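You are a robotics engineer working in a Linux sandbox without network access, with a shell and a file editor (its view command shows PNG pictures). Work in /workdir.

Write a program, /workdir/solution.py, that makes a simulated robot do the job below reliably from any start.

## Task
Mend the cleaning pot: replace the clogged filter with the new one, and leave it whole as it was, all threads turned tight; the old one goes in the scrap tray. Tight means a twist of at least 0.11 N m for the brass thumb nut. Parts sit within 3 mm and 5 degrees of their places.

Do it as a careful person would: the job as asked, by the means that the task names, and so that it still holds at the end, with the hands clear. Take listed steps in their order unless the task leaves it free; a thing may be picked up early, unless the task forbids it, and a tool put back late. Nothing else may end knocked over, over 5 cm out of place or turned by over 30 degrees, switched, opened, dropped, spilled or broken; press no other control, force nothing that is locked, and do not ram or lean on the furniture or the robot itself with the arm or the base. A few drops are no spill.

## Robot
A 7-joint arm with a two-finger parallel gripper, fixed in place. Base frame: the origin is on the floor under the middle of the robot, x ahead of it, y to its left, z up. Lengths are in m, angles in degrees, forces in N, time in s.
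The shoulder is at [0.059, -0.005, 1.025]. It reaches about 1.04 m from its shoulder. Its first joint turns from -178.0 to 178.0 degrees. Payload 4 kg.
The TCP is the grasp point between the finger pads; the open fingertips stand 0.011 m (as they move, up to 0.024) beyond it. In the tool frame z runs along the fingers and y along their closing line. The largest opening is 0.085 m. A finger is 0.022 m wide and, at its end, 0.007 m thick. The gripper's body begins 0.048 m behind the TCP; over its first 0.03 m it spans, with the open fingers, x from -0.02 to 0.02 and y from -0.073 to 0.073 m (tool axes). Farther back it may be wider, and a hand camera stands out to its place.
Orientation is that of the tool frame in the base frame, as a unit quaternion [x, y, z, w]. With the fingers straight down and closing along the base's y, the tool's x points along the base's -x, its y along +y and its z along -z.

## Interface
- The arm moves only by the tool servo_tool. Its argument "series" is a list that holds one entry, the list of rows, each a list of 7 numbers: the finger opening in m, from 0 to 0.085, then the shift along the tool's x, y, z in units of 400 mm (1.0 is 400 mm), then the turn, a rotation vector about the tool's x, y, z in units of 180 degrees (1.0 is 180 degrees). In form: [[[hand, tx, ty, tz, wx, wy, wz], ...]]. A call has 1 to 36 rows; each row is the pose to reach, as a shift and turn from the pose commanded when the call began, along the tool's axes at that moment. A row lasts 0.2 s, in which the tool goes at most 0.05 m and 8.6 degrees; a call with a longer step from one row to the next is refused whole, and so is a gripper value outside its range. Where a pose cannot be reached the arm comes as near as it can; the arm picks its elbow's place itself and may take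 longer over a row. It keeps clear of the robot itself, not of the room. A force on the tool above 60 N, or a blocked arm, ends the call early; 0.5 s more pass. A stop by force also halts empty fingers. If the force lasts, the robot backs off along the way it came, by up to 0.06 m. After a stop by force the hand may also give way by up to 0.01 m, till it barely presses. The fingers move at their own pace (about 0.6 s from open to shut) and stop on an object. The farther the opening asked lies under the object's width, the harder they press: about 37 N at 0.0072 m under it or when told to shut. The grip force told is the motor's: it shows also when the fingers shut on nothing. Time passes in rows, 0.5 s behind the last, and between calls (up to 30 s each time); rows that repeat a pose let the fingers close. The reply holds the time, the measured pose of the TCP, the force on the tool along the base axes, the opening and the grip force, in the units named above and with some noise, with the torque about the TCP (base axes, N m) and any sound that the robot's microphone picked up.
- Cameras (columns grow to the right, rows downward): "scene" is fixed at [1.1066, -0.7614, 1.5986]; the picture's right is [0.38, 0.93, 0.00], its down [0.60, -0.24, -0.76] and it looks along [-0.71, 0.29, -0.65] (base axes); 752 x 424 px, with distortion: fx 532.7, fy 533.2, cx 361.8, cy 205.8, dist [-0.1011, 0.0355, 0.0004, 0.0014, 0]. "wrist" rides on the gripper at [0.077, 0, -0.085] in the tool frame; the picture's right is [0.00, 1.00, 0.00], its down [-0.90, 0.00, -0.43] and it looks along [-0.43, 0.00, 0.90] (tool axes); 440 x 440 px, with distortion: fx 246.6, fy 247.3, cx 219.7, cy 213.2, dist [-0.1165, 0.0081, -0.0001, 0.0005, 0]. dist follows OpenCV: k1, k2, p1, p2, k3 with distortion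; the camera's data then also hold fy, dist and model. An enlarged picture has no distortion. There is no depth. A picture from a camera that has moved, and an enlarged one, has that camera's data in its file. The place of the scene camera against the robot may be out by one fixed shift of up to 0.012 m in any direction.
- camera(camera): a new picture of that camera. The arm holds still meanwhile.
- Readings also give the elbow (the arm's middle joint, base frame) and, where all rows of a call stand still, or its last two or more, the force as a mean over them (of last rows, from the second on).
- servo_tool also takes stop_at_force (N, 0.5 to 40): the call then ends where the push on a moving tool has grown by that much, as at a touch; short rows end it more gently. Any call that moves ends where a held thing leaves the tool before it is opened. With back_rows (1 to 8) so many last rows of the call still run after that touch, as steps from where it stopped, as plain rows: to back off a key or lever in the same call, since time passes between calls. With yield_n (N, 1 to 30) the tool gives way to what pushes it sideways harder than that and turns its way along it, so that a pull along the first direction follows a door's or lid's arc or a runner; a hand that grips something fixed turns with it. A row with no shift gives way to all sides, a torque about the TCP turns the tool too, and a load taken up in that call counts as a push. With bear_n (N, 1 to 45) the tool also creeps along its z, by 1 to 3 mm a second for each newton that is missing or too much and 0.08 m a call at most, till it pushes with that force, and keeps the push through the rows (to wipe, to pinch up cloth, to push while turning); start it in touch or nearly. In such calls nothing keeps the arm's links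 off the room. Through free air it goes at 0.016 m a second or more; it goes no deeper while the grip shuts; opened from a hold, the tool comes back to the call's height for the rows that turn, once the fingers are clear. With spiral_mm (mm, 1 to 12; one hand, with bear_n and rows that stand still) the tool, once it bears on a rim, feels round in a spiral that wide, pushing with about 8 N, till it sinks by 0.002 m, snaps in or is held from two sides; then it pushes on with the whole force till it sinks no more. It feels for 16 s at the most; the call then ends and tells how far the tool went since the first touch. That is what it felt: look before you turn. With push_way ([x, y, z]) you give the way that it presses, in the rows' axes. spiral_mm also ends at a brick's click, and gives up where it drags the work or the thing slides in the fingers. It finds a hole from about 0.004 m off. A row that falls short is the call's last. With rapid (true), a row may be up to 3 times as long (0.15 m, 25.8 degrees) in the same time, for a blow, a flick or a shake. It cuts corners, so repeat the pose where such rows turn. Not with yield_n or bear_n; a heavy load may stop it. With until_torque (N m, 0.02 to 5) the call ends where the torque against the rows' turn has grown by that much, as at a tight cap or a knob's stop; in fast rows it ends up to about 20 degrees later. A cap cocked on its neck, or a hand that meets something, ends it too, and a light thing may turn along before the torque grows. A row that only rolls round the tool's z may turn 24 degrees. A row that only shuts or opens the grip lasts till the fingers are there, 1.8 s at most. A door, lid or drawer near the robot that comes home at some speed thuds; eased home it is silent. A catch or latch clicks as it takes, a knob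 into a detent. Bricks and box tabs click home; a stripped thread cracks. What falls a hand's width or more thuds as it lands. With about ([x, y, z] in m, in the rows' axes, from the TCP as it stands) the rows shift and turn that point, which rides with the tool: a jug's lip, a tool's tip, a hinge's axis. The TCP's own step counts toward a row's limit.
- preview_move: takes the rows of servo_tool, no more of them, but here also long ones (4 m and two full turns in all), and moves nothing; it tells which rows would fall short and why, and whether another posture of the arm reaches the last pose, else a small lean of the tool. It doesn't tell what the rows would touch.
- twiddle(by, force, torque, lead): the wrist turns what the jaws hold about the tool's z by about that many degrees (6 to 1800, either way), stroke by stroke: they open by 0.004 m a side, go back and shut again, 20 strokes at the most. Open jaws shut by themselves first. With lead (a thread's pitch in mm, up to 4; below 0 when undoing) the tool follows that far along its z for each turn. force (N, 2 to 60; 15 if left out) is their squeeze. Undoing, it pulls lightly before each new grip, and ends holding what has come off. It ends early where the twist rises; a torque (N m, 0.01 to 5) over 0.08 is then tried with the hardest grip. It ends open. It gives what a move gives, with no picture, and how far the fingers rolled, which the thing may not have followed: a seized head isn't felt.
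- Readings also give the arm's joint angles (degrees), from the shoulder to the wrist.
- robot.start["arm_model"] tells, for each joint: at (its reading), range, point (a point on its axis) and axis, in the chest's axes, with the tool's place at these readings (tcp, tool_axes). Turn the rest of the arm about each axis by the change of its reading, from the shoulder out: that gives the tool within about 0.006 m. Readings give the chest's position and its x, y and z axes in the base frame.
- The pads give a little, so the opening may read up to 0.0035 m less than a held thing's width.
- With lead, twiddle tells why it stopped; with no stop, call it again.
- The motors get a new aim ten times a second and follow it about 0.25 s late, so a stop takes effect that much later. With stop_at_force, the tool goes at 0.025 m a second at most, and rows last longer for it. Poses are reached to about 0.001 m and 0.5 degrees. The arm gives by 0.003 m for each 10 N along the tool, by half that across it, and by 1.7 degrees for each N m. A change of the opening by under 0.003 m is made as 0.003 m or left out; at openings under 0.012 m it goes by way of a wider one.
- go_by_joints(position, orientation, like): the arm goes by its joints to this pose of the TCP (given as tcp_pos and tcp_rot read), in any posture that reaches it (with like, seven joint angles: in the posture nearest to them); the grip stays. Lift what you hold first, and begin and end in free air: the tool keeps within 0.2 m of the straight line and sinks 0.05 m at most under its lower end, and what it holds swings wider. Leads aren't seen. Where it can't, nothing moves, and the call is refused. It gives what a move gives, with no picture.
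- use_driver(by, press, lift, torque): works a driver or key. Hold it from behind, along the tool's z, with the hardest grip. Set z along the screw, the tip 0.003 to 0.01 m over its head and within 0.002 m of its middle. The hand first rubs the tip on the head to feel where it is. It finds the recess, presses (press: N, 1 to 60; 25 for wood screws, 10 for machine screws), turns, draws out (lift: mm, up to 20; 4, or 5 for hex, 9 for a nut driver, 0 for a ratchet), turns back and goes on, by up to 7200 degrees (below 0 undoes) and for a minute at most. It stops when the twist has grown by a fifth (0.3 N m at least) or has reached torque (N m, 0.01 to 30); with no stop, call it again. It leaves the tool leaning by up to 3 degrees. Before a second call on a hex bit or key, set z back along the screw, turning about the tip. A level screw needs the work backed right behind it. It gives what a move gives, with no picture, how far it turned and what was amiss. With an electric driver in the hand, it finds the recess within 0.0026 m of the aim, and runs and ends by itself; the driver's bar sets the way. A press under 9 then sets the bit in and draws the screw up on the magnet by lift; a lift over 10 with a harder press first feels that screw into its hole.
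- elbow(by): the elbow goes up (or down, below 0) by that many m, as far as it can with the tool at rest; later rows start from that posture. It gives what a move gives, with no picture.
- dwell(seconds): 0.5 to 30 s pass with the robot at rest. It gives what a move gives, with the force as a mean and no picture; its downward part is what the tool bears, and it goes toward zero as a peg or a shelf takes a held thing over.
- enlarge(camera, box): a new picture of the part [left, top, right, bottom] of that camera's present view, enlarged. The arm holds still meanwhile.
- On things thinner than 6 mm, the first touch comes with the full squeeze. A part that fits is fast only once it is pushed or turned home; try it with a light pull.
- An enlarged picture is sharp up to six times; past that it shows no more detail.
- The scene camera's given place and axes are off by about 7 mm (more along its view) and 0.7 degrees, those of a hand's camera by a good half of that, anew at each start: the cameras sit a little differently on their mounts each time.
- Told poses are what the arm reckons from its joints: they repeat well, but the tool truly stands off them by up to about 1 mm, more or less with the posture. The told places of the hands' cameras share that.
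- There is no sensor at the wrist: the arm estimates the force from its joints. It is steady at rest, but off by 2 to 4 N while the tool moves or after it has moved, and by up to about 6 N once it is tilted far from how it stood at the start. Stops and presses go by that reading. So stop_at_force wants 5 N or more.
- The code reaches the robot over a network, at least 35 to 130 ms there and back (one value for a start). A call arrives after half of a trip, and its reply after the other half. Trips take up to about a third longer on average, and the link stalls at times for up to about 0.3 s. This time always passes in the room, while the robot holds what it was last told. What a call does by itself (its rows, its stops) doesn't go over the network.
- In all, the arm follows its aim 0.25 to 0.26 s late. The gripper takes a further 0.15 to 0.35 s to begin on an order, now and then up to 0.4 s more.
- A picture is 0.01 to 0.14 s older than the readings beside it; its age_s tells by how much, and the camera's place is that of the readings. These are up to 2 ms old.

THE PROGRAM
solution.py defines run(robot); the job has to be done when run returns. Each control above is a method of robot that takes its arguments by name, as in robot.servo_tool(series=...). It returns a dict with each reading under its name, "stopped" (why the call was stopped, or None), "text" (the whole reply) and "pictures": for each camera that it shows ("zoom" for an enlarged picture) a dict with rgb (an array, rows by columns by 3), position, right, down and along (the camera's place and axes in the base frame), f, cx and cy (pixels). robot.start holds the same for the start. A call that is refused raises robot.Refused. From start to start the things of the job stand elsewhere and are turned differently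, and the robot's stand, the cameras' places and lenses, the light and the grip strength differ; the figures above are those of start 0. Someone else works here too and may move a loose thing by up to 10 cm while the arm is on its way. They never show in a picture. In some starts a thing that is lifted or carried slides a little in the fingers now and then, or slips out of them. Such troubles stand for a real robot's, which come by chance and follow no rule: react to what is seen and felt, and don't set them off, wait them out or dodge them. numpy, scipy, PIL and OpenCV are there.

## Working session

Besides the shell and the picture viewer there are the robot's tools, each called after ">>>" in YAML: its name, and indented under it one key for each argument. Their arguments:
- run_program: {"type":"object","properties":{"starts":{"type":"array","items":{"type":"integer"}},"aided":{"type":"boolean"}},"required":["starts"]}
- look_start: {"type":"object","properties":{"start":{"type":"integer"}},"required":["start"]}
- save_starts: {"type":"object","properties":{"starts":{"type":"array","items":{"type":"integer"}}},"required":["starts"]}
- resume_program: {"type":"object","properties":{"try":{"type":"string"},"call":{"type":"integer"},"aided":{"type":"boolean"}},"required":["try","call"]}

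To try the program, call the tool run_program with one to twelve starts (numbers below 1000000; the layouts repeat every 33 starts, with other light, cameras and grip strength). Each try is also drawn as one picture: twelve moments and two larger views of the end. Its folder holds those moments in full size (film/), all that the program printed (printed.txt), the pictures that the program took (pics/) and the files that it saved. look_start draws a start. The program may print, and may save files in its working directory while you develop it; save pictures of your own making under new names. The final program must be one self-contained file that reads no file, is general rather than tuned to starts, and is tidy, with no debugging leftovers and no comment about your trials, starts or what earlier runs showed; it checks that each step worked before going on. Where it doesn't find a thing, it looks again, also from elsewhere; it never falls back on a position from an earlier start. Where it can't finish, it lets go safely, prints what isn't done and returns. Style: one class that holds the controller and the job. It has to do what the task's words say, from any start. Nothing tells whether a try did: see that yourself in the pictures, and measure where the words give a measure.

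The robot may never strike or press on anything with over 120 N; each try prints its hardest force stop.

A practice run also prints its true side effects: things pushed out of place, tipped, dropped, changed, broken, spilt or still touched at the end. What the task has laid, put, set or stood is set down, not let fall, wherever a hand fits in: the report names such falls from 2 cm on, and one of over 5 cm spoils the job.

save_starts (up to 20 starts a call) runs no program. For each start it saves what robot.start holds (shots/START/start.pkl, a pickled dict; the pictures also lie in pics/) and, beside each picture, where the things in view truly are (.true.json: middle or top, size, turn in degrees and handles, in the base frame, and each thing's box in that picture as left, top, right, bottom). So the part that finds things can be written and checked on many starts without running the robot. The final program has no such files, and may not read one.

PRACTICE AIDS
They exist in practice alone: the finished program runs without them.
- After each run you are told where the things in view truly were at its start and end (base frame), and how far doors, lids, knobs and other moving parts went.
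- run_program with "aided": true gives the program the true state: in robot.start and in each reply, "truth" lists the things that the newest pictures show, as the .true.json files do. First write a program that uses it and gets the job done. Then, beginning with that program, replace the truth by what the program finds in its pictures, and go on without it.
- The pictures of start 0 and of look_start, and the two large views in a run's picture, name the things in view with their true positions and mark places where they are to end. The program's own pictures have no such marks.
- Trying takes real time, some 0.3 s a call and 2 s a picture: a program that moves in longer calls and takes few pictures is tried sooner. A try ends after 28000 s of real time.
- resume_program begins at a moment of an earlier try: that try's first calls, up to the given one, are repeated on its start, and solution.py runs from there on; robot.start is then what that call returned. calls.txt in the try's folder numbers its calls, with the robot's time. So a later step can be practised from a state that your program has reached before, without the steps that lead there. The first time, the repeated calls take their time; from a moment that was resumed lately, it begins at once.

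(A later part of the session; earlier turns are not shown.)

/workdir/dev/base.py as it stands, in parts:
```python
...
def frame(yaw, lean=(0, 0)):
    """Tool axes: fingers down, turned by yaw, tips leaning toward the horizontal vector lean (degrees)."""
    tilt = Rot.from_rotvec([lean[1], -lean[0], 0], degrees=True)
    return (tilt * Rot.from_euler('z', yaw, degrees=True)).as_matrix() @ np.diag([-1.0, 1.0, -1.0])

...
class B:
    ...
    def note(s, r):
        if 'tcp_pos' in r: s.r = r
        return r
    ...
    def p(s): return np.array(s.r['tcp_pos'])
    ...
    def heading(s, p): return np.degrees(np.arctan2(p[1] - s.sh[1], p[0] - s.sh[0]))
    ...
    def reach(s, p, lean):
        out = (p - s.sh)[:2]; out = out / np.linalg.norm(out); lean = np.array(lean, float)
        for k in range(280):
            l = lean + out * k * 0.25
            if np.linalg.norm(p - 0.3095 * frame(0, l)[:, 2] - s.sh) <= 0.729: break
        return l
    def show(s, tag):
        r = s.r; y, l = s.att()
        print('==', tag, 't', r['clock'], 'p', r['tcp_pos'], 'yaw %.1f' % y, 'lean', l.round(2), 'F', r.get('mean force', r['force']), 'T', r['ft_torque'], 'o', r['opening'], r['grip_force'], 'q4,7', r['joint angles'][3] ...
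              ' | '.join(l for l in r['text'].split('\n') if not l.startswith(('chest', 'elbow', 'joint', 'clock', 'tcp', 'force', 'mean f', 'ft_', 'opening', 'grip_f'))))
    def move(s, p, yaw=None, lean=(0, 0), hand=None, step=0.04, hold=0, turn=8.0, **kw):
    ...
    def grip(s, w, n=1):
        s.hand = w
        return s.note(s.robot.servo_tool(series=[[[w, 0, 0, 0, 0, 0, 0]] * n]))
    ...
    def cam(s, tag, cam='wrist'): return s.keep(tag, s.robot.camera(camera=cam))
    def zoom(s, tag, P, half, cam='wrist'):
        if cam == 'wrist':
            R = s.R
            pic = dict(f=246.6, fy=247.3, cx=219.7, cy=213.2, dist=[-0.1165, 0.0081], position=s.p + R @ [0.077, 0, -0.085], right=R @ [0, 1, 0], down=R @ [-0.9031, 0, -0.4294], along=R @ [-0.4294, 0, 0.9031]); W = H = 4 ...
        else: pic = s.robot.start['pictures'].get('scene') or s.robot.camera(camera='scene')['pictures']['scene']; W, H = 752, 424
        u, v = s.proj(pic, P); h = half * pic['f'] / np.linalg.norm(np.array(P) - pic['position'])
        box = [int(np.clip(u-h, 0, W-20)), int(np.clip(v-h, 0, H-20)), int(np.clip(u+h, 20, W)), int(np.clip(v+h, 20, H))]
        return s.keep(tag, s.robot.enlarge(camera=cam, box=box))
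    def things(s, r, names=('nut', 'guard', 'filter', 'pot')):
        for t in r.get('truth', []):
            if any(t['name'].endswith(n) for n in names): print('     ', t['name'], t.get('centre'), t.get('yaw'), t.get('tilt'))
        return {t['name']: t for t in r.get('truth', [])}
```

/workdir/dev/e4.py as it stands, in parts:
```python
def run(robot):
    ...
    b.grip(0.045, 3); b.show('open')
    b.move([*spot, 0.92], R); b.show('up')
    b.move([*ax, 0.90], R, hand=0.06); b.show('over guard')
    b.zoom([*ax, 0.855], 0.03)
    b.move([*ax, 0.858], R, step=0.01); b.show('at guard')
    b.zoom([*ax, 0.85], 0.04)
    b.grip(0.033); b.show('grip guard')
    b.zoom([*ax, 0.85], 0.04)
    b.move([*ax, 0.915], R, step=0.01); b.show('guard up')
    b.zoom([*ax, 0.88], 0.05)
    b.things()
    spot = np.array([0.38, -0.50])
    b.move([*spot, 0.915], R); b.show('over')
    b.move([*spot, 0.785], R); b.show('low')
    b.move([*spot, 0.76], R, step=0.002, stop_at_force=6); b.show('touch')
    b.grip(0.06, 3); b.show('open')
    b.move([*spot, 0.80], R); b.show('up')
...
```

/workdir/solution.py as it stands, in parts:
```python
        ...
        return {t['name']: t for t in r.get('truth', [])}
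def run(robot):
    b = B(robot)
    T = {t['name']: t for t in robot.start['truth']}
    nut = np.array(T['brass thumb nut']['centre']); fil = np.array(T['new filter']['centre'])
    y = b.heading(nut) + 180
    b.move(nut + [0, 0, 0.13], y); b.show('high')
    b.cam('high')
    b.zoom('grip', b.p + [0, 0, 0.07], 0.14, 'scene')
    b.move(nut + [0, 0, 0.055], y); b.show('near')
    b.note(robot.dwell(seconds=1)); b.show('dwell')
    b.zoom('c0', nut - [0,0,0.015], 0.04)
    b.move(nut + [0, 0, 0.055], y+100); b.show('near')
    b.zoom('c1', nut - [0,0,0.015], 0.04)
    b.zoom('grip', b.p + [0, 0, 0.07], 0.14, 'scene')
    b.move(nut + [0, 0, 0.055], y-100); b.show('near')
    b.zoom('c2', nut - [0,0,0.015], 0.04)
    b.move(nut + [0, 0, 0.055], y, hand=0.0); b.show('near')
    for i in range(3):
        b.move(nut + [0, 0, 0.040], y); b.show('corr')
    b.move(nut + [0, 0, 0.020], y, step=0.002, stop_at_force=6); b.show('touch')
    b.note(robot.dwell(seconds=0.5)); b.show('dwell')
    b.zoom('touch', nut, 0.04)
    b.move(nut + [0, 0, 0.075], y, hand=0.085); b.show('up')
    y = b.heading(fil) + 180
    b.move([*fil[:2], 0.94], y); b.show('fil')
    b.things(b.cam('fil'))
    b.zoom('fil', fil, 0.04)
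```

```bash
cd /workdir/runs; ls; cat 011*/printed.txt 015*/printed.txt
```

```text
002_start1
004_start0
005_start0
006_start0
007_start0
008_start0
009_start0
010_start0
011_start1
011_start14
011_start2
011_start21
011_start28
011_start9
== high t 3.5 p [0.2868, -0.4409, 0.996] yaw 117.3 lean [-0.14  0.22] F [1.0, 2.8, 1.4] T [-0.26, 0.2, -0.06] o 0.0853 0.0 q4,7 79.1 0.0 
== near t 4.6 p [0.288, -0.4394, 0.9212] yaw 117.2 lean [ 0.14 -0.22] F [1.4, 1.1, -0.8] T [-0.03, 0.11, 0.01] o 0.0853 0.1 q4,7 87.8 -0.1 
== dwell t 6.1 p [0.2876, -0.4397, 0.9215] yaw 117.2 lean [ 0.17 -0.37] F [1.16, 0.61, -0.9] T [0.08, 0.05, 0.01] o 0.0853 0.1 q4,7 87.9 -0.1 
== near t 9.3 p [0.2871, -0.4399, 0.9201] yaw 217.2 lean [ 0.04 -0.11] F [1.6, 0.3, -0.9] T [0.09, 0.1, -0.16] o 0.0853 0.1 q4,7 87.1 86.6 
== near t 15.9 p [0.2869, -0.4401, 0.9217] yaw 17.4 lean [0.1  0.13] F [-0.2, -0.7, -1.6] T [0.04, 0.0, -0.11] o 0.0853 0.0 q4,7 88.0 -87.0 
== near t 19.2 p [0.2867, -0.4398, 0.921] yaw 117.1 lean [-0.35  0.08] F [1.2, 0.1, -0.4] T [0.09, 0.18, -0.13] o 0.0 34.3 q4,7 87.4 -0.5 
== corr t 20.1 p [0.2869, -0.4398, 0.9056] yaw 117.6 lean [0.31 0.08] F [-0.3, 1.0, 0.6] T [-0.01, -0.01, -0.09] o 0.0 34.6 q4,7 88.9 0.5 
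== corr t 20.9 p [0.287, -0.44, 0.9059] yaw 117.1 lean [-0.02 -0.26] F [-0.3, 1.0, 0.0] T [0.01, 0.01, -0.14] o 0.0 34.3 q4,7 88.9 -0.5 
== corr t 21.6 p [0.2878, -0.4402, 0.9063] yaw 117.5 lean [0.12 0.2 ] F [-1.2, 1.6, -0.9] T [-0.05, -0.14, -0.16] o 0.0 34.3 q4,7 88.5 0.3 
== touch t 23.7 p [0.2868, -0.4406, 0.8979] yaw 117.5 lean [0.06 0.1 ] F [0.1, 1.4, 0.5] T [-0.03, 0.02, -0.13] o 0.0 35.0 q4,7 89.2 0.4 stopped in row 8: the force on the tool changed by as much as was asked; the commanded pose now lies on the row's line, as far along as the tool got
== dwell t 24.8 p [0.2869, -0.4406, 0.8979] yaw 117.5 lean [0.06 0.1 ] F [0.2, 1.37, 0.11] T [-0.01, 0.02, -0.13] o 0.0 34.4 q4,7 89.2 0.4 
== up t 25.7 p [0.2877, -0.4394, 0.9416] yaw 117.0 lean [-0.18 -0.29] F [1.9, -0.1, 0.2] T [0.17, 0.14, -0.03] o 0.0853 1.3 q4,7 85.8 -0.5 
== fil t 27.1 p [0.4012, -0.4888, 0.9388] yaw 125.4 lean [-0.3   0.41] F [1.6, -0.1, -1.8] T [0.14, 0.16, -0.19] o 0.0847 0.1 q4,7 59.8 0.2 
      cleaning pot [0.29, -0.44, 0.803] -173.0 0
      new filter [0.401, -0.489, 0.753] -83.0 0
      blue filter guard [0.287, -0.44, 0.843] -173.0 0
      brass thumb nut [0.287, -0.44, 0.866] -173.0 0
      clogged filter [0.287, -0.44, 0.841] -173.0 0
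== high t 3.6 p [0.295, -0.5565, 0.9961] yaw 113.0 lean [0.09 0.35] F [1.5, -0.8, 2.0] T [0.02, 0.34, -0.08] o 0.0852 0.1 q4,7 50.4 4.4 
== near t 4.9 p [0.2952, -0.5565, 0.9219] yaw 112.8 lean [ 0.1  -0.48] F [0.4, -1.3, 1.0] T [0.13, 0.03, 0.05] o 0.0852 0.0 q4,7 61.0 4.7 
== dwell t 6.5 p [0.2948, -0.5561, 0.9215] yaw 112.7 lean [ 0.06 -0.32] F [1.43, -1.06, -0.4] T [0.09, 0.09, 0.06] o 0.0852 0.1 q4,7 61.1 4.8 
== near t 10.0 p [0.2955, -0.556, 0.9204] yaw 213.1 lean [-0.14  0.08] F [1.3, 0.4, 1.1] T [-0.17, 0.18, 0.0] o 0.0852 0.1 q4,7 59.9 94.8 
== near t 16.8 p [0.2956, -0.5556, 0.921] yaw 12.9 lean [ 0.05 -0.46] F [1.1, 0.0, 0.9] T [0.03, 0.03, -0.1] o 0.0852 0.0 q4,7 61.9 -85.2 
== near t 20.2 p [0.2941, -0.5564, 0.9212] yaw 112.8 lean [0.19 0.29] F [2.3, -0.8, 1.5] T [0.09, 0.24, 0.01] o 0.0 29.4 q4,7 60.3 5.0 
== corr t 21.0 p [0.2953, -0.5556, 0.9059] yaw 112.8 lean [-0.22 -0.13] F [1.4, 0.5, 1.0] T [-0.05, 0.22, 0.09] o 0.0 29.9 q4,7 62.3 4.8 
== corr t 21.8 p [0.2951, -0.5568, 0.9058] yaw 113.0 lean [-0.06  0.32] F [1.1, 0.2, -0.1] T [-0.16, 0.01, -0.02] o 0.0 29.4 q4,7 61.5 5.1 
== corr t 22.6 p [0.2946, -0.5554, 0.9068] yaw 112.8 lean [ 0.13 -0.22] F [0.6, 0.1, 0.4] T [0.11, -0.05, 0.0] o 0.0 29.8 q4,7 62.7 5.0 
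== touch t 24.9 p [0.2952, -0.5562, 0.8973] yaw 112.8 lean [ 0.03 -0.16] F [-0.1, 0.6, 1.4] T [-0.05, -0.02, 0.15] o 0.0 30.1 q4,7 63.1 5.1 stopped in row 8: the force on the tool changed by as much as was asked; the commanded pose now lies on the row's line, as far along as the tool got
== dwell t 26.1 p [0.2952, -0.5564, 0.8973] yaw 112.8 lean [ 0.03 -0.16] F [0.23, 0.44, 0.95] T [-0.08, 0.0, 0.15] o 0.0 30.0 q4,7 63.1 5.1 
== up t 27.2 p [0.2945, -0.5557, 0.9411] yaw 112.8 lean [-0.16 -0.03] F [0.3, 0.3, 1.7] T [-0.11, -0.01, 0.04] o 0.0856 0.6 q4,7 58.7 4.6 
== fil t 28.6 p [0.4174, -0.5669, 0.94] yaw 122.6 lean [-0.09  0.31] F [1.9, -0.9, 1.4] T [0.02, 0.17, -0.01] o 0.0852 0.1 q4,7 31.7 3.0 
      cleaning pot [0.299, -0.556, 0.803] -175.0 0
      new filter [0.417, -0.568, 0.753] -59.0 0
      blue filter guard [0.295, -0.556, 0.843] -175.0 0
      brass thumb nut [0.295, -0.556, 0.866] -175.0 0
      clogged filter [0.295, -0.556, 0.841] -175.0 0
== high t 3.6 p [0.3711, -0.5501, 0.9968] yaw 119.8 lean [-0.14  0.21] F [-1.1, 0.4, 1.5] T [-0.05, -0.07, -0.07] o 0.0852 0.0 q4,7 39.5 -0.3 
== near t 4.8 p [0.3699, -0.5505, 0.9206] yaw 119.1 lean [ 0.24 -0.27] F [-2.3, 0.2, 2.2] T [-0.11, -0.35, -0.17] o 0.0852 0.1 q4,7 51.7 -1.8 
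== dwell t 6.4 p [0.3702, -0.5502, 0.9204] yaw 119.1 lean [ 0.3  -0.17] F [-2.15, 0.61, 1.44] T [-0.11, -0.42, -0.1] o 0.0852 0.1 q4,7 51.9 -1.8 
== near t 9.8 p [0.3713, -0.5502, 0.9208] yaw 219.7 lean [-0.29  0.14] F [-1.3, 2.2, 0.7] T [-0.25, -0.16, -0.13] o 0.0852 0.0 q4,7 50.0 90.8 
== near t 16.6 p [0.3716, -0.5496, 0.9206] yaw 19.0 lean [ 0.25 -0.08] F [-2.2, 0.5, 0.9] T [-0.09, -0.31, -0.04] o 0.0852 0.1 q4,7 52.3 -92.7 
== near t 20.0 p [0.3707, -0.55, 0.9217] yaw 120.0 lean [-0.11 -0.2 ] F [-2.3, 2.4, 1.9] T [-0.25, -0.26, -0.07] o 0.0 30.6 q4,7 51.3 -0.6 
== corr t 20.9 p [0.3703, -0.5497, 0.9054] yaw 119.3 lean [-0.21 -0.14] F [-2.0, 0.8, 0.4] T [-0.06, -0.24, -0.04] o 0.0 30.8 q4,7 53.1 -1.2 
== corr t 21.7 p [0.3715, -0.55, 0.9065] yaw 119.3 lean [0.43 0.28] F [-2.5, 0.2, 0.2] T [0.04, -0.37, -0.02] o 0.0 31.0 q4,7 52.4 -0.9 
== corr t 22.6 p [0.3708, -0.5501, 0.9056] yaw 119.4 lean [-0.21 -0.14] F [-1.8, 0.1, 0.6] T [0.06, -0.23, -0.01] o 0.0 30.7 q4,7 52.9 -1.2 
== touch t 24.8 p [0.371, -0.5502, 0.8978] yaw 119.4 lean [-0.16 -0.04] F [-1.8, 1.2, 2.1] T [0.0, -0.19, 0.1] o 0.0 30.6 q4,7 53.6 -1.2 stopped in row 8: the force on the tool changed by as much as was asked; the commanded pose now lies on the row's line, as far along as the tool got
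== dwell t 25.9 p [0.3711, -0.5504, 0.8978] yaw 119.4 lean [-0.06 -0.1 ] F [-1.59, 0.9, 1.67] T [-0.01, -0.2, 0.1] o 0.0 30.5 q4,7 53.7 -1.2 
== up t 27.0 p [0.3706, -0.5496, 0.9405] yaw 119.7 lean [-0.1   0.06] F [-1.3, 2.9, 0.1] T [-0.35, -0.18, -0.04] o 0.0852 0.5 q4,7 48.9 -0.6 
== fil t 28.5 p [0.378, -0.6328, 0.9409] yaw 116.7 lean [ 1.33 -2.43] F [-2.6, 2.2, 0.6] T [-0.37, -0.46, -0.02] o 0.0848 0.1 q4,7 15.2 0.0 
      cleaning pot [0.374, -0.55, 0.803] -175.0 0
      new filter [0.378, -0.633, 0.753] -79.0 0
      blue filter guard [0.371, -0.55, 0.843] -175.0 0
      brass thumb nut [0.371, -0.55, 0.866] -175.0 0
      clogged filter [0.371, -0.55, 0.841] -175.0 0
== high t 3.6 p [0.3522, -0.5129, 0.9965] yaw 119.7 lean [-0.1   0.06] F [0.6, -0.3, 0.1] T [-0.09, 0.05, -0.03] o 0.0852 0.0 q4,7 54.3 -8.6 
== near t 5.2 p [0.3516, -0.5131, 0.9203] yaw 119.6 lean [-0.1   0.06] F [-1.0, -0.6, -0.4] T [-0.02, -0.34, 0.03] o 0.0852 0.0 q4,7 63.7 -10.0 
== dwell t 6.9 p [0.3517, -0.5132, 0.9205] yaw 119.6 lean [-0.06 -0.1 ] F [-0.95, -0.62, -0.15] T [-0.04, -0.31, 0.03] o 0.0852 0.1 q4,7 63.7 -9.9 
== near t 10.3 p [0.3521, -0.5132, 0.921] yaw 219.8 lean [ 0.15 -0.07] F [0.3, 0.4, 0.0] T [-0.1, -0.12, 0.04] o 0.0852 0.0 q4,7 63.4 79.8 
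== near t 17.1 p [0.3524, -0.5125, 0.9211] yaw 19.5 lean [0.09 0.13] F [-0.3, -0.4, 0.8] T [-0.13, -0.1, 0.12] o 0.0852 0.0 q4,7 64.2 -99.6 
== near t 20.5 p [0.3516, -0.5136, 0.921] yaw 119.7 lean [-0.1   0.06] F [0.3, -0.5, -0.3] T [0.08, -0.05, -0.01] o 0.0 28.2 q4,7 63.4 -9.9 
== corr t 21.3 p [0.352, -0.5129, 0.9061] yaw 119.6 lean [-0.1   0.06] F [-0.3, 0.0, 0.8] T [0.03, -0.19, 0.08] o 0.0 27.7 q4,7 64.9 -10.3 
== corr t 22.2 p [0.3521, -0.5128, 0.9059] yaw 119.6 lean [-0.1   0.06] F [-0.2, 0.2, 0.5] T [-0.01, -0.18, 0.09] o 0.0 28.5 q4,7 65.0 -10.3 
== corr t 23.0 p [0.3519, -0.5128, 0.906] yaw 119.5 lean [ 0.24 -0.27] F [0.0, 0.9, 0.2] T [-0.14, -0.11, 0.08] o 0.0 28.5 q4,7 65.7 -10.3 
== touch t 25.4 p [0.3523, -0.5128, 0.8979] yaw 119.5 lean [ 0.3  -0.17] F [-0.6, -0.5, 1.2] T [0.0, -0.23, 0.13] o 0.0 28.5 q4,7 66.3 -10.4 stopped in row 8: the force on the tool changed by as much as was asked; the commanded pose now lies on the row's line, as far along as the tool got
== dwell t 26.5 p [0.3522, -0.5131, 0.898] yaw 119.7 lean [ 0.1  -0.06] F [-0.23, -0.26, 0.18] T [-0.1, -0.05, -0.03] o 0.0 27.5 q4,7 66.0 -10.1 
== up t 28.2 p [0.3519, -0.5129, 0.9411] yaw 119.9 lean [ 0.08 -0.31] F [0.2, -0.5, -1.9] T [0.07, -0.04, -0.07] o 0.0852 0.0 q4,7 62.1 -9.1 
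== fil t 30.1 p [0.5324, -0.5959, 0.9377] yaw 128.3 lean [ 7.3  -9.15] F [-0.9, 0.4, -0.3] T [-0.18, -0.19, 0.02] o 0.0852 0.1 q4,7 12.4 -2.2 
      cleaning pot [0.355, -0.514, 0.803] 175.0 0
      new filter [0.533, -0.596, 0.753] -84.0 0
      blue filter guard [0.352, -0.513, 0.843] 175.0 0
      brass thumb nut [0.352, -0.513, 0.866] 175.0 0
      clogged filter [0.352, -0.513, 0.841] 175.0 0
== high t 3.8 p [0.3881, -0.5676, 0.9956] yaw 120.3 lean [-0.2   0.11] F [-0.1, -0.2, -0.5] T [-0.12, 0.06, 0.02] o 0.0853 0.1 q4,7 27.8 0.0 
== near t 5.0 p [0.3888, -0.5683, 0.9228] yaw 120.0 lean [-0.02 -0.26] F [0.9, 0.1, 1.5] T [0.11, 0.15, 0.04] o 0.0853 0.0 q4,7 42.0 -0.3 
== dwell t 6.6 p [0.3885, -0.568, 0.9221] yaw 120.0 lean [-0.02 -0.26] F [1.16, 0.0, 0.6] T [0.13, 0.15, -0.05] o 0.0853 0.0 q4,7 42.2 -0.3 
== near t 9.9 p [0.3876, -0.569, 0.9204] yaw 219.9 lean [ 0.29 -0.14] F [0.3, 0.6, 0.5] T [0.0, 0.11, 0.06] o 0.0853 0.1 q4,7 41.8 93.0 
== near t 16.5 p [0.388, -0.5679, 0.9207] yaw 19.8 lean [-0.02  0.11] F [-0.2, 0.0, -0.2] T [-0.16, -0.11, -0.06] o 0.0853 0.0 q4,7 42.3 -94.4 
== near t 19.8 p [0.3884, -0.5675, 0.9212] yaw 120.1 lean [-0.26  0.02] F [0.4, 0.6, 1.1] T [-0.3, 0.09, -0.12] o 0.0 20.6 q4,7 41.4 -0.3 
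== corr t 20.6 p [0.3883, -0.5683, 0.9066] yaw 120.0 lean [0.27 0.24] F [-0.3, 0.1, 0.0] T [-0.11, -0.2, 0.01] o 0.0 20.3 q4,7 43.4 -0.1 
== corr t 21.4 p [0.3876, -0.5686, 0.9056] yaw 120.0 lean [-0.16 -0.04] F [0.2, 0.0, 0.7] T [-0.07, -0.08, 0.01] o 0.0 20.1 q4,7 43.7 -0.3 
== corr t 22.2 p [0.3881, -0.567, 0.9058] yaw 120.0 lean [-0.16 -0.04] F [-0.2, -0.3, -0.1] T [0.09, -0.12, -0.02] o 0.0 20.2 q4,7 44.1 -0.4 
== touch t 24.2 p [0.3885, -0.5677, 0.898] yaw 120.0 lean [-0.16 -0.04] F [0.3, -0.8, 1.5] T [0.19, 0.06, 0.05] o 0.0 20.3 q4,7 44.9 -0.4 stopped in row 7: the force on the tool changed by as much as was asked; the commanded pose now lies on the row's line, as far along as the tool got
== dwell t 25.3 p [0.3883, -0.5678, 0.898] yaw 120.0 lean [-0.11 -0.2 ] F [0.0, -0.9, 0.88] T [0.19, 0.06, 0.05] o 0.0 19.9 q4,7 44.9 -0.4 
== up t 26.9 p [0.3877, -0.5673, 0.9405] yaw 120.0 lean [0.21 0.14] F [0.0, 0.0, 0.4] T [-0.03, -0.02, -0.08] o 0.0853 0.0 q4,7 39.5 0.0 
== fil t 29.1 p [0.5221, -0.6452, 0.9416] yaw 125.6 lean [ 10.5  -14.58] F [-0.2, -0.2, 0.1] T [0.01, 0.24, -0.05] o 0.0853 0.1 q4,7 14.8 0.1 
      cleaning pot [0.391, -0.568, 0.803] 172.0 0
      new filter [0.522, -0.644, 0.753] -122.0 0
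      blue filter guard [0.388, -0.568, 0.843] 172.0 0
      brass thumb nut [0.388, -0.568, 0.866] 172.0 0
      clogged filter [0.388, -0.568, 0.841] 172.0 0
== high t 3.6 p [0.3266, -0.6168, 0.9966] yaw 113.7 lean [-0.03  0.16] F [1.8, 0.0, -0.2] T [0.04, 0.07, 0.0] o 0.0851 0.1 q4,7 14.0 -1.6 
== near t 4.8 p [0.327, -0.6178, 0.9228] yaw 113.0 lean [ 0.   -0.41] F [1.7, -1.3, 0.2] T [0.42, 0.24, -0.12] o 0.0851 0.1 q4,7 34.3 -4.7 
== dwell t 6.4 p [0.327, -0.6176, 0.9209] yaw 113.0 lean [ 0.06 -0.32] F [1.65, -0.74, 0.49] T [0.33, 0.22, -0.11] o 0.0851 0.2 q4,7 34.4 -4.7 
== near t 9.7 p [0.3269, -0.6169, 0.9206] yaw 213.7 lean [-0.11 -0.03] F [1.4, -0.9, 0.3] T [0.3, 0.07, -0.01] o 0.0851 0.0 q4,7 33.9 91.6 
== near t 16.2 p [0.3277, -0.617, 0.9215] yaw 13.4 lean [ 0.24 -0.09] F [1.9, -1.1, -1.2] T [0.23, 0.25, -0.01] o 0.0851 0.0 q4,7 34.5 -99.9 
== near t 19.7 p [0.3266, -0.6166, 0.9207] yaw 113.4 lean [-0.26  0.44] F [0.8, -0.5, 0.6] T [0.07, 0.03, 0.05] o 0.0 27.4 q4,7 32.9 -4.7 
== corr t 20.5 p [0.3267, -0.6179, 0.9068] yaw 113.4 lean [-0.09 -0.35] F [1.1, -0.5, 0.5] T [0.16, 0.17, 0.0] o 0.0 28.4 q4,7 36.6 -5.2 
== corr t 21.2 p [0.3271, -0.6165, 0.9051] yaw 113.4 lean [0.13 0.19] F [1.4, -0.4, 0.3] T [0.17, 0.22, 0.0] o 0.0 28.1 q4,7 36.2 -5.1 
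== corr t 22.0 p [0.3267, -0.6171, 0.9061] yaw 113.3 lean [0.13 0.19] F [0.8, 0.1, -0.3] T [0.12, 0.17, 0.07] o 0.0 27.9 q4,7 35.8 -5.0 
== touch t 24.2 p [0.3273, -0.6171, 0.8978] yaw 113.4 lean [0.13 0.19] F [1.3, 0.9, 2.6] T [-0.02, 0.15, 0.0] o 0.0 28.2 q4,7 36.9 -5.1 stopped in row 8: the force on the tool changed by as much as was asked; the commanded pose now lies on the row's line, as far along as the tool got
== dwell t 25.3 p [0.3274, -0.617, 0.8978] yaw 113.4 lean [-0.03 -0.25] F [1.54, 0.52, 1.79] T [0.04, 0.12, 0.0] o 0.0 28.2 q4,7 37.8 -5.4 
== up t 26.5 p [0.3274, -0.6168, 0.9403] yaw 113.3 lean [-0.32 -0.07] F [1.7, -0.7, -0.4] T [0.17, 0.22, -0.05] o 0.0851 0.1 q4,7 30.3 -4.3 
== fil t 28.1 p [0.4534, -0.5535, 0.9408] yaw 125.2 lean [0.05 0.1 ] F [1.8, -0.6, 0.0] T [0.11, 0.11, -0.06] o 0.0851 0.1 q4,7 26.4 -3.8 
      cleaning pot [0.329, -0.62, 0.803] 120.0 0
      new filter [0.454, -0.554, 0.753] -98.0 0
      blue filter guard [0.327, -0.617, 0.843] 120.0 0
      brass thumb nut [0.327, -0.617, 0.866] 120.0 0
      clogged filter [0.327, -0.617, 0.841] 120.0 0cat: '015*/printed.txt': No such file or directory
```

```bash
cd /workdir; cat > dev/lsheet.py <<'E'
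import sys, pickle, glob
from PIL import Image, ImageDraw
out=sys.argv[1]; cols=int(sys.argv[2]); size=int(sys.argv[3]); tags=sys.argv[4].split(','); runs=sys.argv[5:]
ims=[]
for r in runs:
    for j,e in enumerate(pickle.load(open(r+'/log.pkl','rb'))):
        if tags==['all'] or e['tag'] in tags: ims.append((r.split('/')[-1]+' %d '%j+e['tag'],e['pic']['rgb']))
rows=(len(ims)+cols-1)//cols
W=Image.new('RGB',(cols*size,rows*size))
for j,(n,a) in enumerate(ims):
    im=Image.fromarray(a); k=size/max(im.size); im=im.resize((int(im.size[0]*k),int(im.size[1]*k)),Image.LANCZOS)
    ImageDraw.Draw(im).text((3,3),n,fill='red')
    W.paste(im,((j%cols)*size,(j//cols)*size))
W.save(out)
E
ls runs/011_start1; python3 dev/lsheet.py pics/s.png 2 700 grip runs/011_start21 runs/011_start9;  python3 dev/lsheet.py pics/t.png 6 290 c0,c1,touch,high,fil runs/011_start{1,2,9,21,28,14}
```

```text
calls.txt
film
film.png
log.pkl
pics
printed.txt
solution.py
```

View /workdir/pics/s.png

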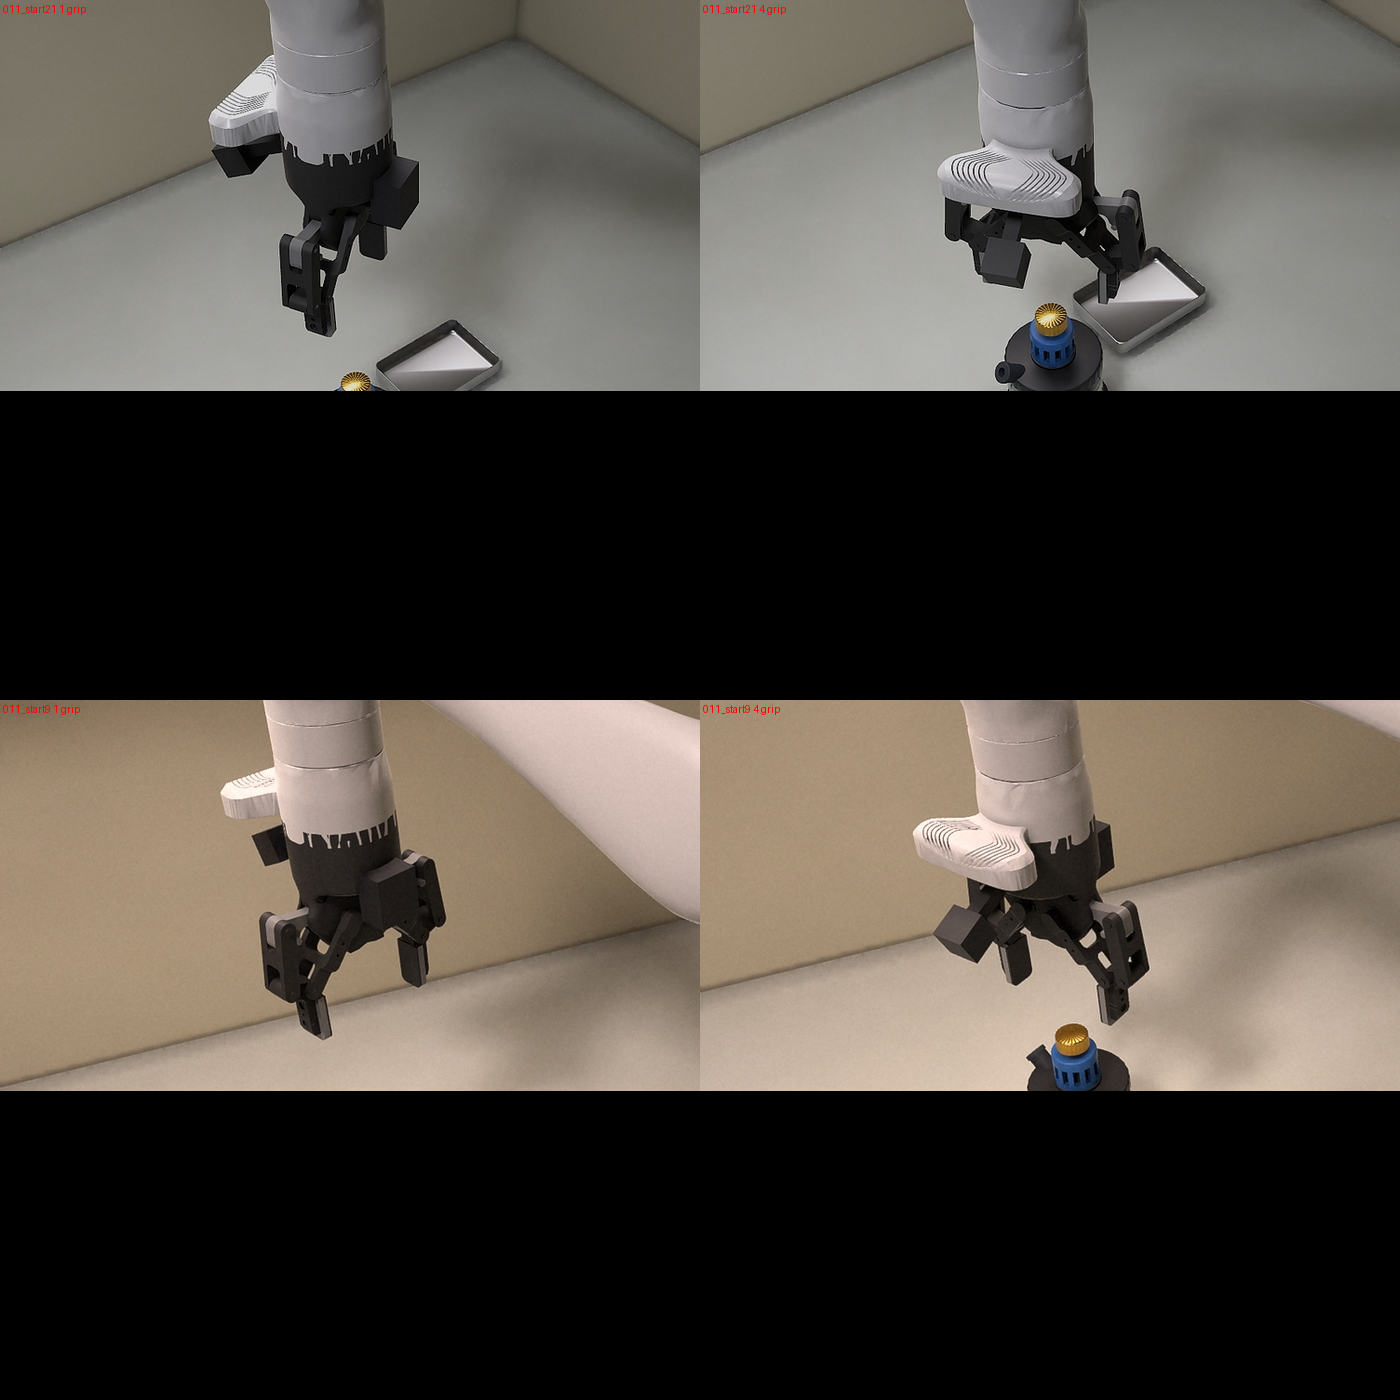

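View /workdir/pics/t.png

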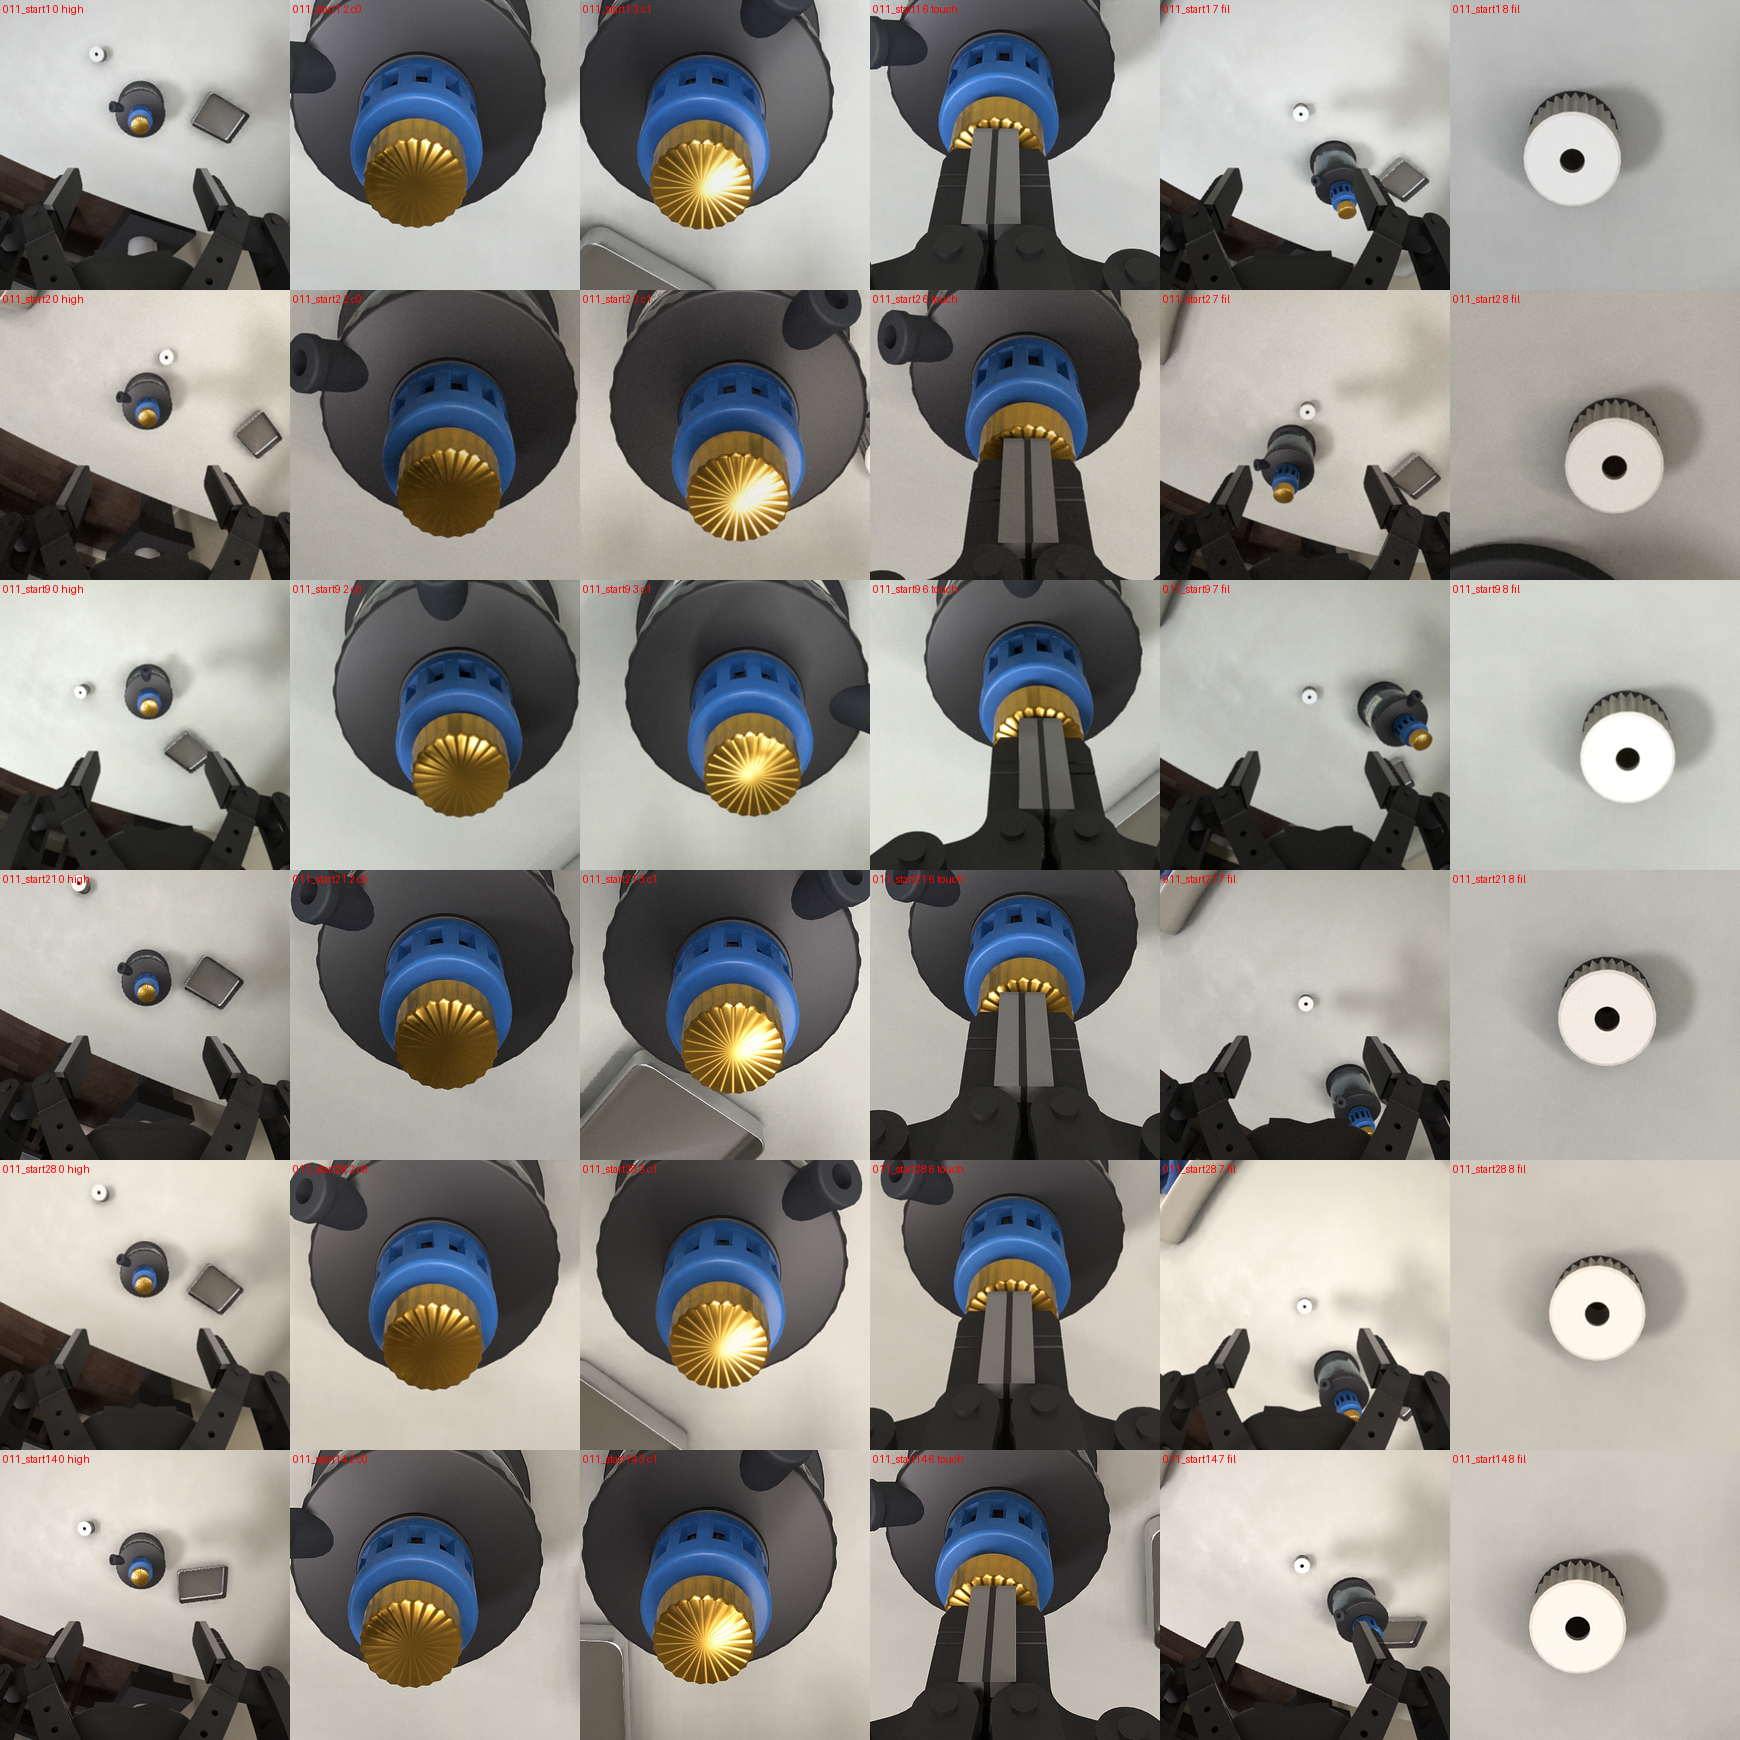

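```bash
cd /workdir; cat >> dev/base.py <<'E'
    def fine(s, p, yaw, lean=(0, 0), tol=0.00035):
        for i in range(5):
            e = np.array(p) - s.p
            if np.hypot(*e[:2]) < tol and abs(e[2]) < 0.001: break
            s.move(s.p + e * (1 if np.linalg.norm(e) > 0.002 else 0.6), yaw, lean, hold=1)
    def roll(s, by, dz=0, **kw):
        n = int(np.ceil(abs(by) / 20))
        rows = [[s.hand, 0, 0, dz * k / n / 0.4, 0, 0, by * k / n / 180] for k in range(1, n + 1)]
        return s.note(s.robot.servo_tool(series=[rows], **kw))
E
cat > dev/e7.py <<'E'
def run(robot):
    b = B(robot)
    T = {t['name']: t for t in robot.start['truth']}
    ax = np.array(T['brass thumb nut']['centre'][:2]); fil = np.array(T['new filter']['centre'][:2]); tray = np.array(T['scrap tray']['top'][:2])
    y = b.heading(ax) + 180
    spout = T['cleaning pot']['yaw'] + 180
    yg = y + (spout - y + 90) % 180 - 90
    def spot(taken):
        best = None
        for r in np.arange(0.42, 0.67, 0.02):
            for a in np.arange(-95, -40, 3):
                q = b.sh[:2] + r * np.array([np.cos(np.radians(a)), np.sin(np.radians(a))])
                if q[1] > -0.38 or np.linalg.norm(q - ax) < 0.15 or np.linalg.norm(q - tray) < 0.13 or min(np.linalg.norm(q - t) for t in taken) < 0.08: continue
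                c = np.linalg.norm(q - ax)
                if best is None or c < best[0]: best = (c, q)
        return best[1]
    s1 = spot([fil]); s2 = spot([fil, s1]); s3 = spot([fil, s1, s2])
    H = 0.935
    def put(q, z, tag, opening, lean=(0,0), yy=None):
        yy = b.heading(q) + 180 if yy is None else yy
        b.move([*q, H], yy, lean); b.move([*q, z + 0.012], yy, lean)
        b.zoom(tag + '_low', b.p - [0, 0, 0.015], 0.035)
        b.move([*q, z - 0.01], yy, lean, step=0.002, stop_at_force=6); b.show(tag + ' touch')
        b.grip(opening, 2); b.move([*q, z + 0.05], yy, lean); b.things(b.zoom(tag + '_table', [*q, 0.755], 0.035), (tag,)); b.move([*q, H], yy, lean)
    b.move([*ax, H], y + 150, hand=0.045); b.move([*ax, 0.8845], y + 150, step=0.02); b.fine([*ax, 0.8845], y + 150)
    b.move(b.p, y - 150, turn=8); b.fine([*ax, 0.8845], y - 150); b.show('start')
    for k in range(5):
        b.grip(0.0); b.show('gr')
        b.roll(-300, -300 / 360 * 0.001); b.show('un')
        b.grip(0.036)
        b.roll(300); b.fine([*ax, 0.8845 + (k + 1) * 0.00083], y - 150); b.show('back')
    b.things(b.zoom('part', [*ax, 0.87], 0.035))
    for i in range(3):
        b.note(robot.twiddle(by=-1800, lead=-1.0, force=15)); b.show('tw')
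        if b.r['stopped']: break
    b.grip(0.0, 2); b.show('held')
    b.move(b.p + [0, 0, 0.03], step=0.01); b.show('lift'); b.things(b.zoom('nut_held', b.p - [0, 0, 0.03], 0.04))
    put(s1, 0.7665, 'nut', 0.045)
    b.move([*ax, H], yg, hand=0.055); b.move([*ax, 0.90], yg); b.zoom('guard_on', [*ax, 0.85], 0.04)
    b.move([*ax, 0.861], yg, step=0.01); b.fine([*ax, 0.861], yg); b.grip(0.0); b.show('guard'); b.zoom('guard_grip', [*ax, 0.85], 0.04)
    b.move([*ax, 0.915], yg, step=0.01); b.show('guard up'); b.things(b.zoom('guard_held', b.p - [0, 0, 0.03], 0.05))
    put(s2, 0.773, 'guard', 0.055)
    b.move([*ax, H], yg, hand=0.045); b.move([*ax, 0.90], yg); b.zoom('old_on', [*ax, 0.85], 0.04)
    b.move([*ax, 0.860], yg, step=0.01); b.fine([*ax, 0.860], yg); b.grip(0.0); b.show('old'); b.zoom('old_grip', [*ax, 0.85], 0.04)
    b.move([*ax, 0.915], yg, step=0.01); b.show('old up'); b.things(b.zoom('old_held', b.p - [0, 0, 0.03], 0.05))
    put(tray, 0.776, 'filter', 0.04)
    b.move([*ax, H], yg, hand=0.045); b.move([*ax, 0.90], yg); b.zoom('stud', [*ax, 0.85], 0.04); b.zoom('stud_scene', [*ax, 0.83], 0.05, 'scene')
    b.move([*ax, H], yg)
    yf = b.heading(fil) + 180
    lean = b.reach(np.array([*fil, 0.79]), (0, 0))
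    b.move([*fil, H], yf); b.move([*fil, 0.82], yf, lean)
    f = b.things(b.zoom('new_table', [*fil, 0.76], 0.04), ('filter',))['new filter']['centre']; fil = np.array(f[:2])
    g = np.array([*fil, 0.757]) - 0.015 * frame(0, lean)[:, 2]
    b.move(g - 0.035 * frame(0, lean)[:, 2], yf, lean); b.move(g, yf, lean, step=0.01); b.fine(g, yf, lean); b.grip(0.0); b.show('new')
    b.move([*g[:2], 0.80], yf, lean, step=0.01); b.move([*g[:2], H], yf, lean)
    if np.linalg.norm(lean) > 0.1:
        l3 = (s3 - b.sh[:2]) / np.linalg.norm(s3 - b.sh[:2]) * np.linalg.norm(lean)
        put(s3, g[2], 'filter', 0.045, l3)
        fil = np.array(b.things(b.cam('x'), ('filter',))['new filter']['centre'][:2]); yf = b.heading(fil) + 180
        b.move([*fil, 0.82], yf); b.move([*fil, 0.772], yf, step=0.01); b.fine([*fil, 0.772], yf); b.grip(0.0); b.show('new2'); b.move([*fil, H], yf)
    def mount(tag, z0, z1, opening):
        b.move([*ax, H], yg); b.move([*ax, z0 + 0.018], yg); b.things(b.zoom(tag + '_over', b.p - [0, 0, 0.03], 0.05), (tag,))
        b.move([*ax, z0 + 0.003], yg, step=0.01); b.fine([*ax, z0 + 0.003], yg); b.show(tag + ' above')
        b.move([*ax, z1 - 0.005], yg, step=0.002, stop_at_force=6); b.show(tag + ' down')
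        b.things(b.zoom(tag + '_down', b.p - [0, 0, 0.02], 0.04), (tag, 'pot'))
        if b.p[2] > z1 + 0.003:
            b.note(robot.servo_tool(series=[[[b.hand, 0, 0, 0, 0, 0, 0]] * 5], bear_n=8, spiral_mm=4)); b.show('spiral')
            b.things(b.zoom(tag + '_spiral', b.p - [0, 0, 0.02], 0.04), (tag, 'pot'))
            if b.p[2] > z1 + 0.003: b.move([*b.p[:2], z1 - 0.005], yg, step=0.002, stop_at_force=6); b.show(tag + ' down')
        if opening:
            b.grip(opening, 2); b.move([*ax, 0.90], yg); b.things(b.zoom(tag + '_on', [*ax, 0.85], 0.04), (tag, 'pot')); b.move([*ax, H], yg)
    def take(q, z, opening):
        yy = b.heading(q) + 180
        b.move([*q, H], yy, hand=opening); b.move([*q, z + 0.04], yy); b.move([*q, z], yy, step=0.01); b.fine([*q, z], yy); b.grip(0.0); b.show('take'); b.move([*q, H], yy)
    mount('filter', 0.899, 0.860, 0.04)
    take(s2, 0.773, 0.055); mount('guard', 0.872, 0.861, 0.055)
    take(s1, 0.7665, 0.045); mount('nut', 0.8935, 0.8905, None)
    for i in range(5):
        b.note(robot.twiddle(by=720, lead=1.0, force=15, torque=0.2)); b.show('tw')
        b.things(b.zoom('screw', [*ax, 0.865], 0.035), ('nut', 'pot'))
        if b.r['stopped']: break
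    b.move([*ax, H]); b.things(b.cam('end'))
E
python3 - <<'E'
s=open('/workdir/dev/e7.py').read()
s=s.replace("b.move([*ax, H], y + 150, hand=0.045); b.move([*ax, 0.8845], y + 150, step=0.02); b.fine([*ax, 0.8845], y + 150)\n    b.move(b.p, y - 150, turn=8); b.fine","b.move([*ax, H], y - 150, hand=0.045); b.move([*ax, 0.8845], y - 150, step=0.02); b.fine")
s=s.replace("def run(robot):\n","def run(robot):\n    import sys; o = sys.stdout; sys.stdout = open('log.txt', 'w', buffering=1)\n    try: job(robot)\n    finally: sys.stdout = o\ndef job(robot):\n")
open('/workdir/dev/e7.py','w').write(s)
E
cat dev/base.py dev/e7.py > solution.py
```

```text
(no output)
```

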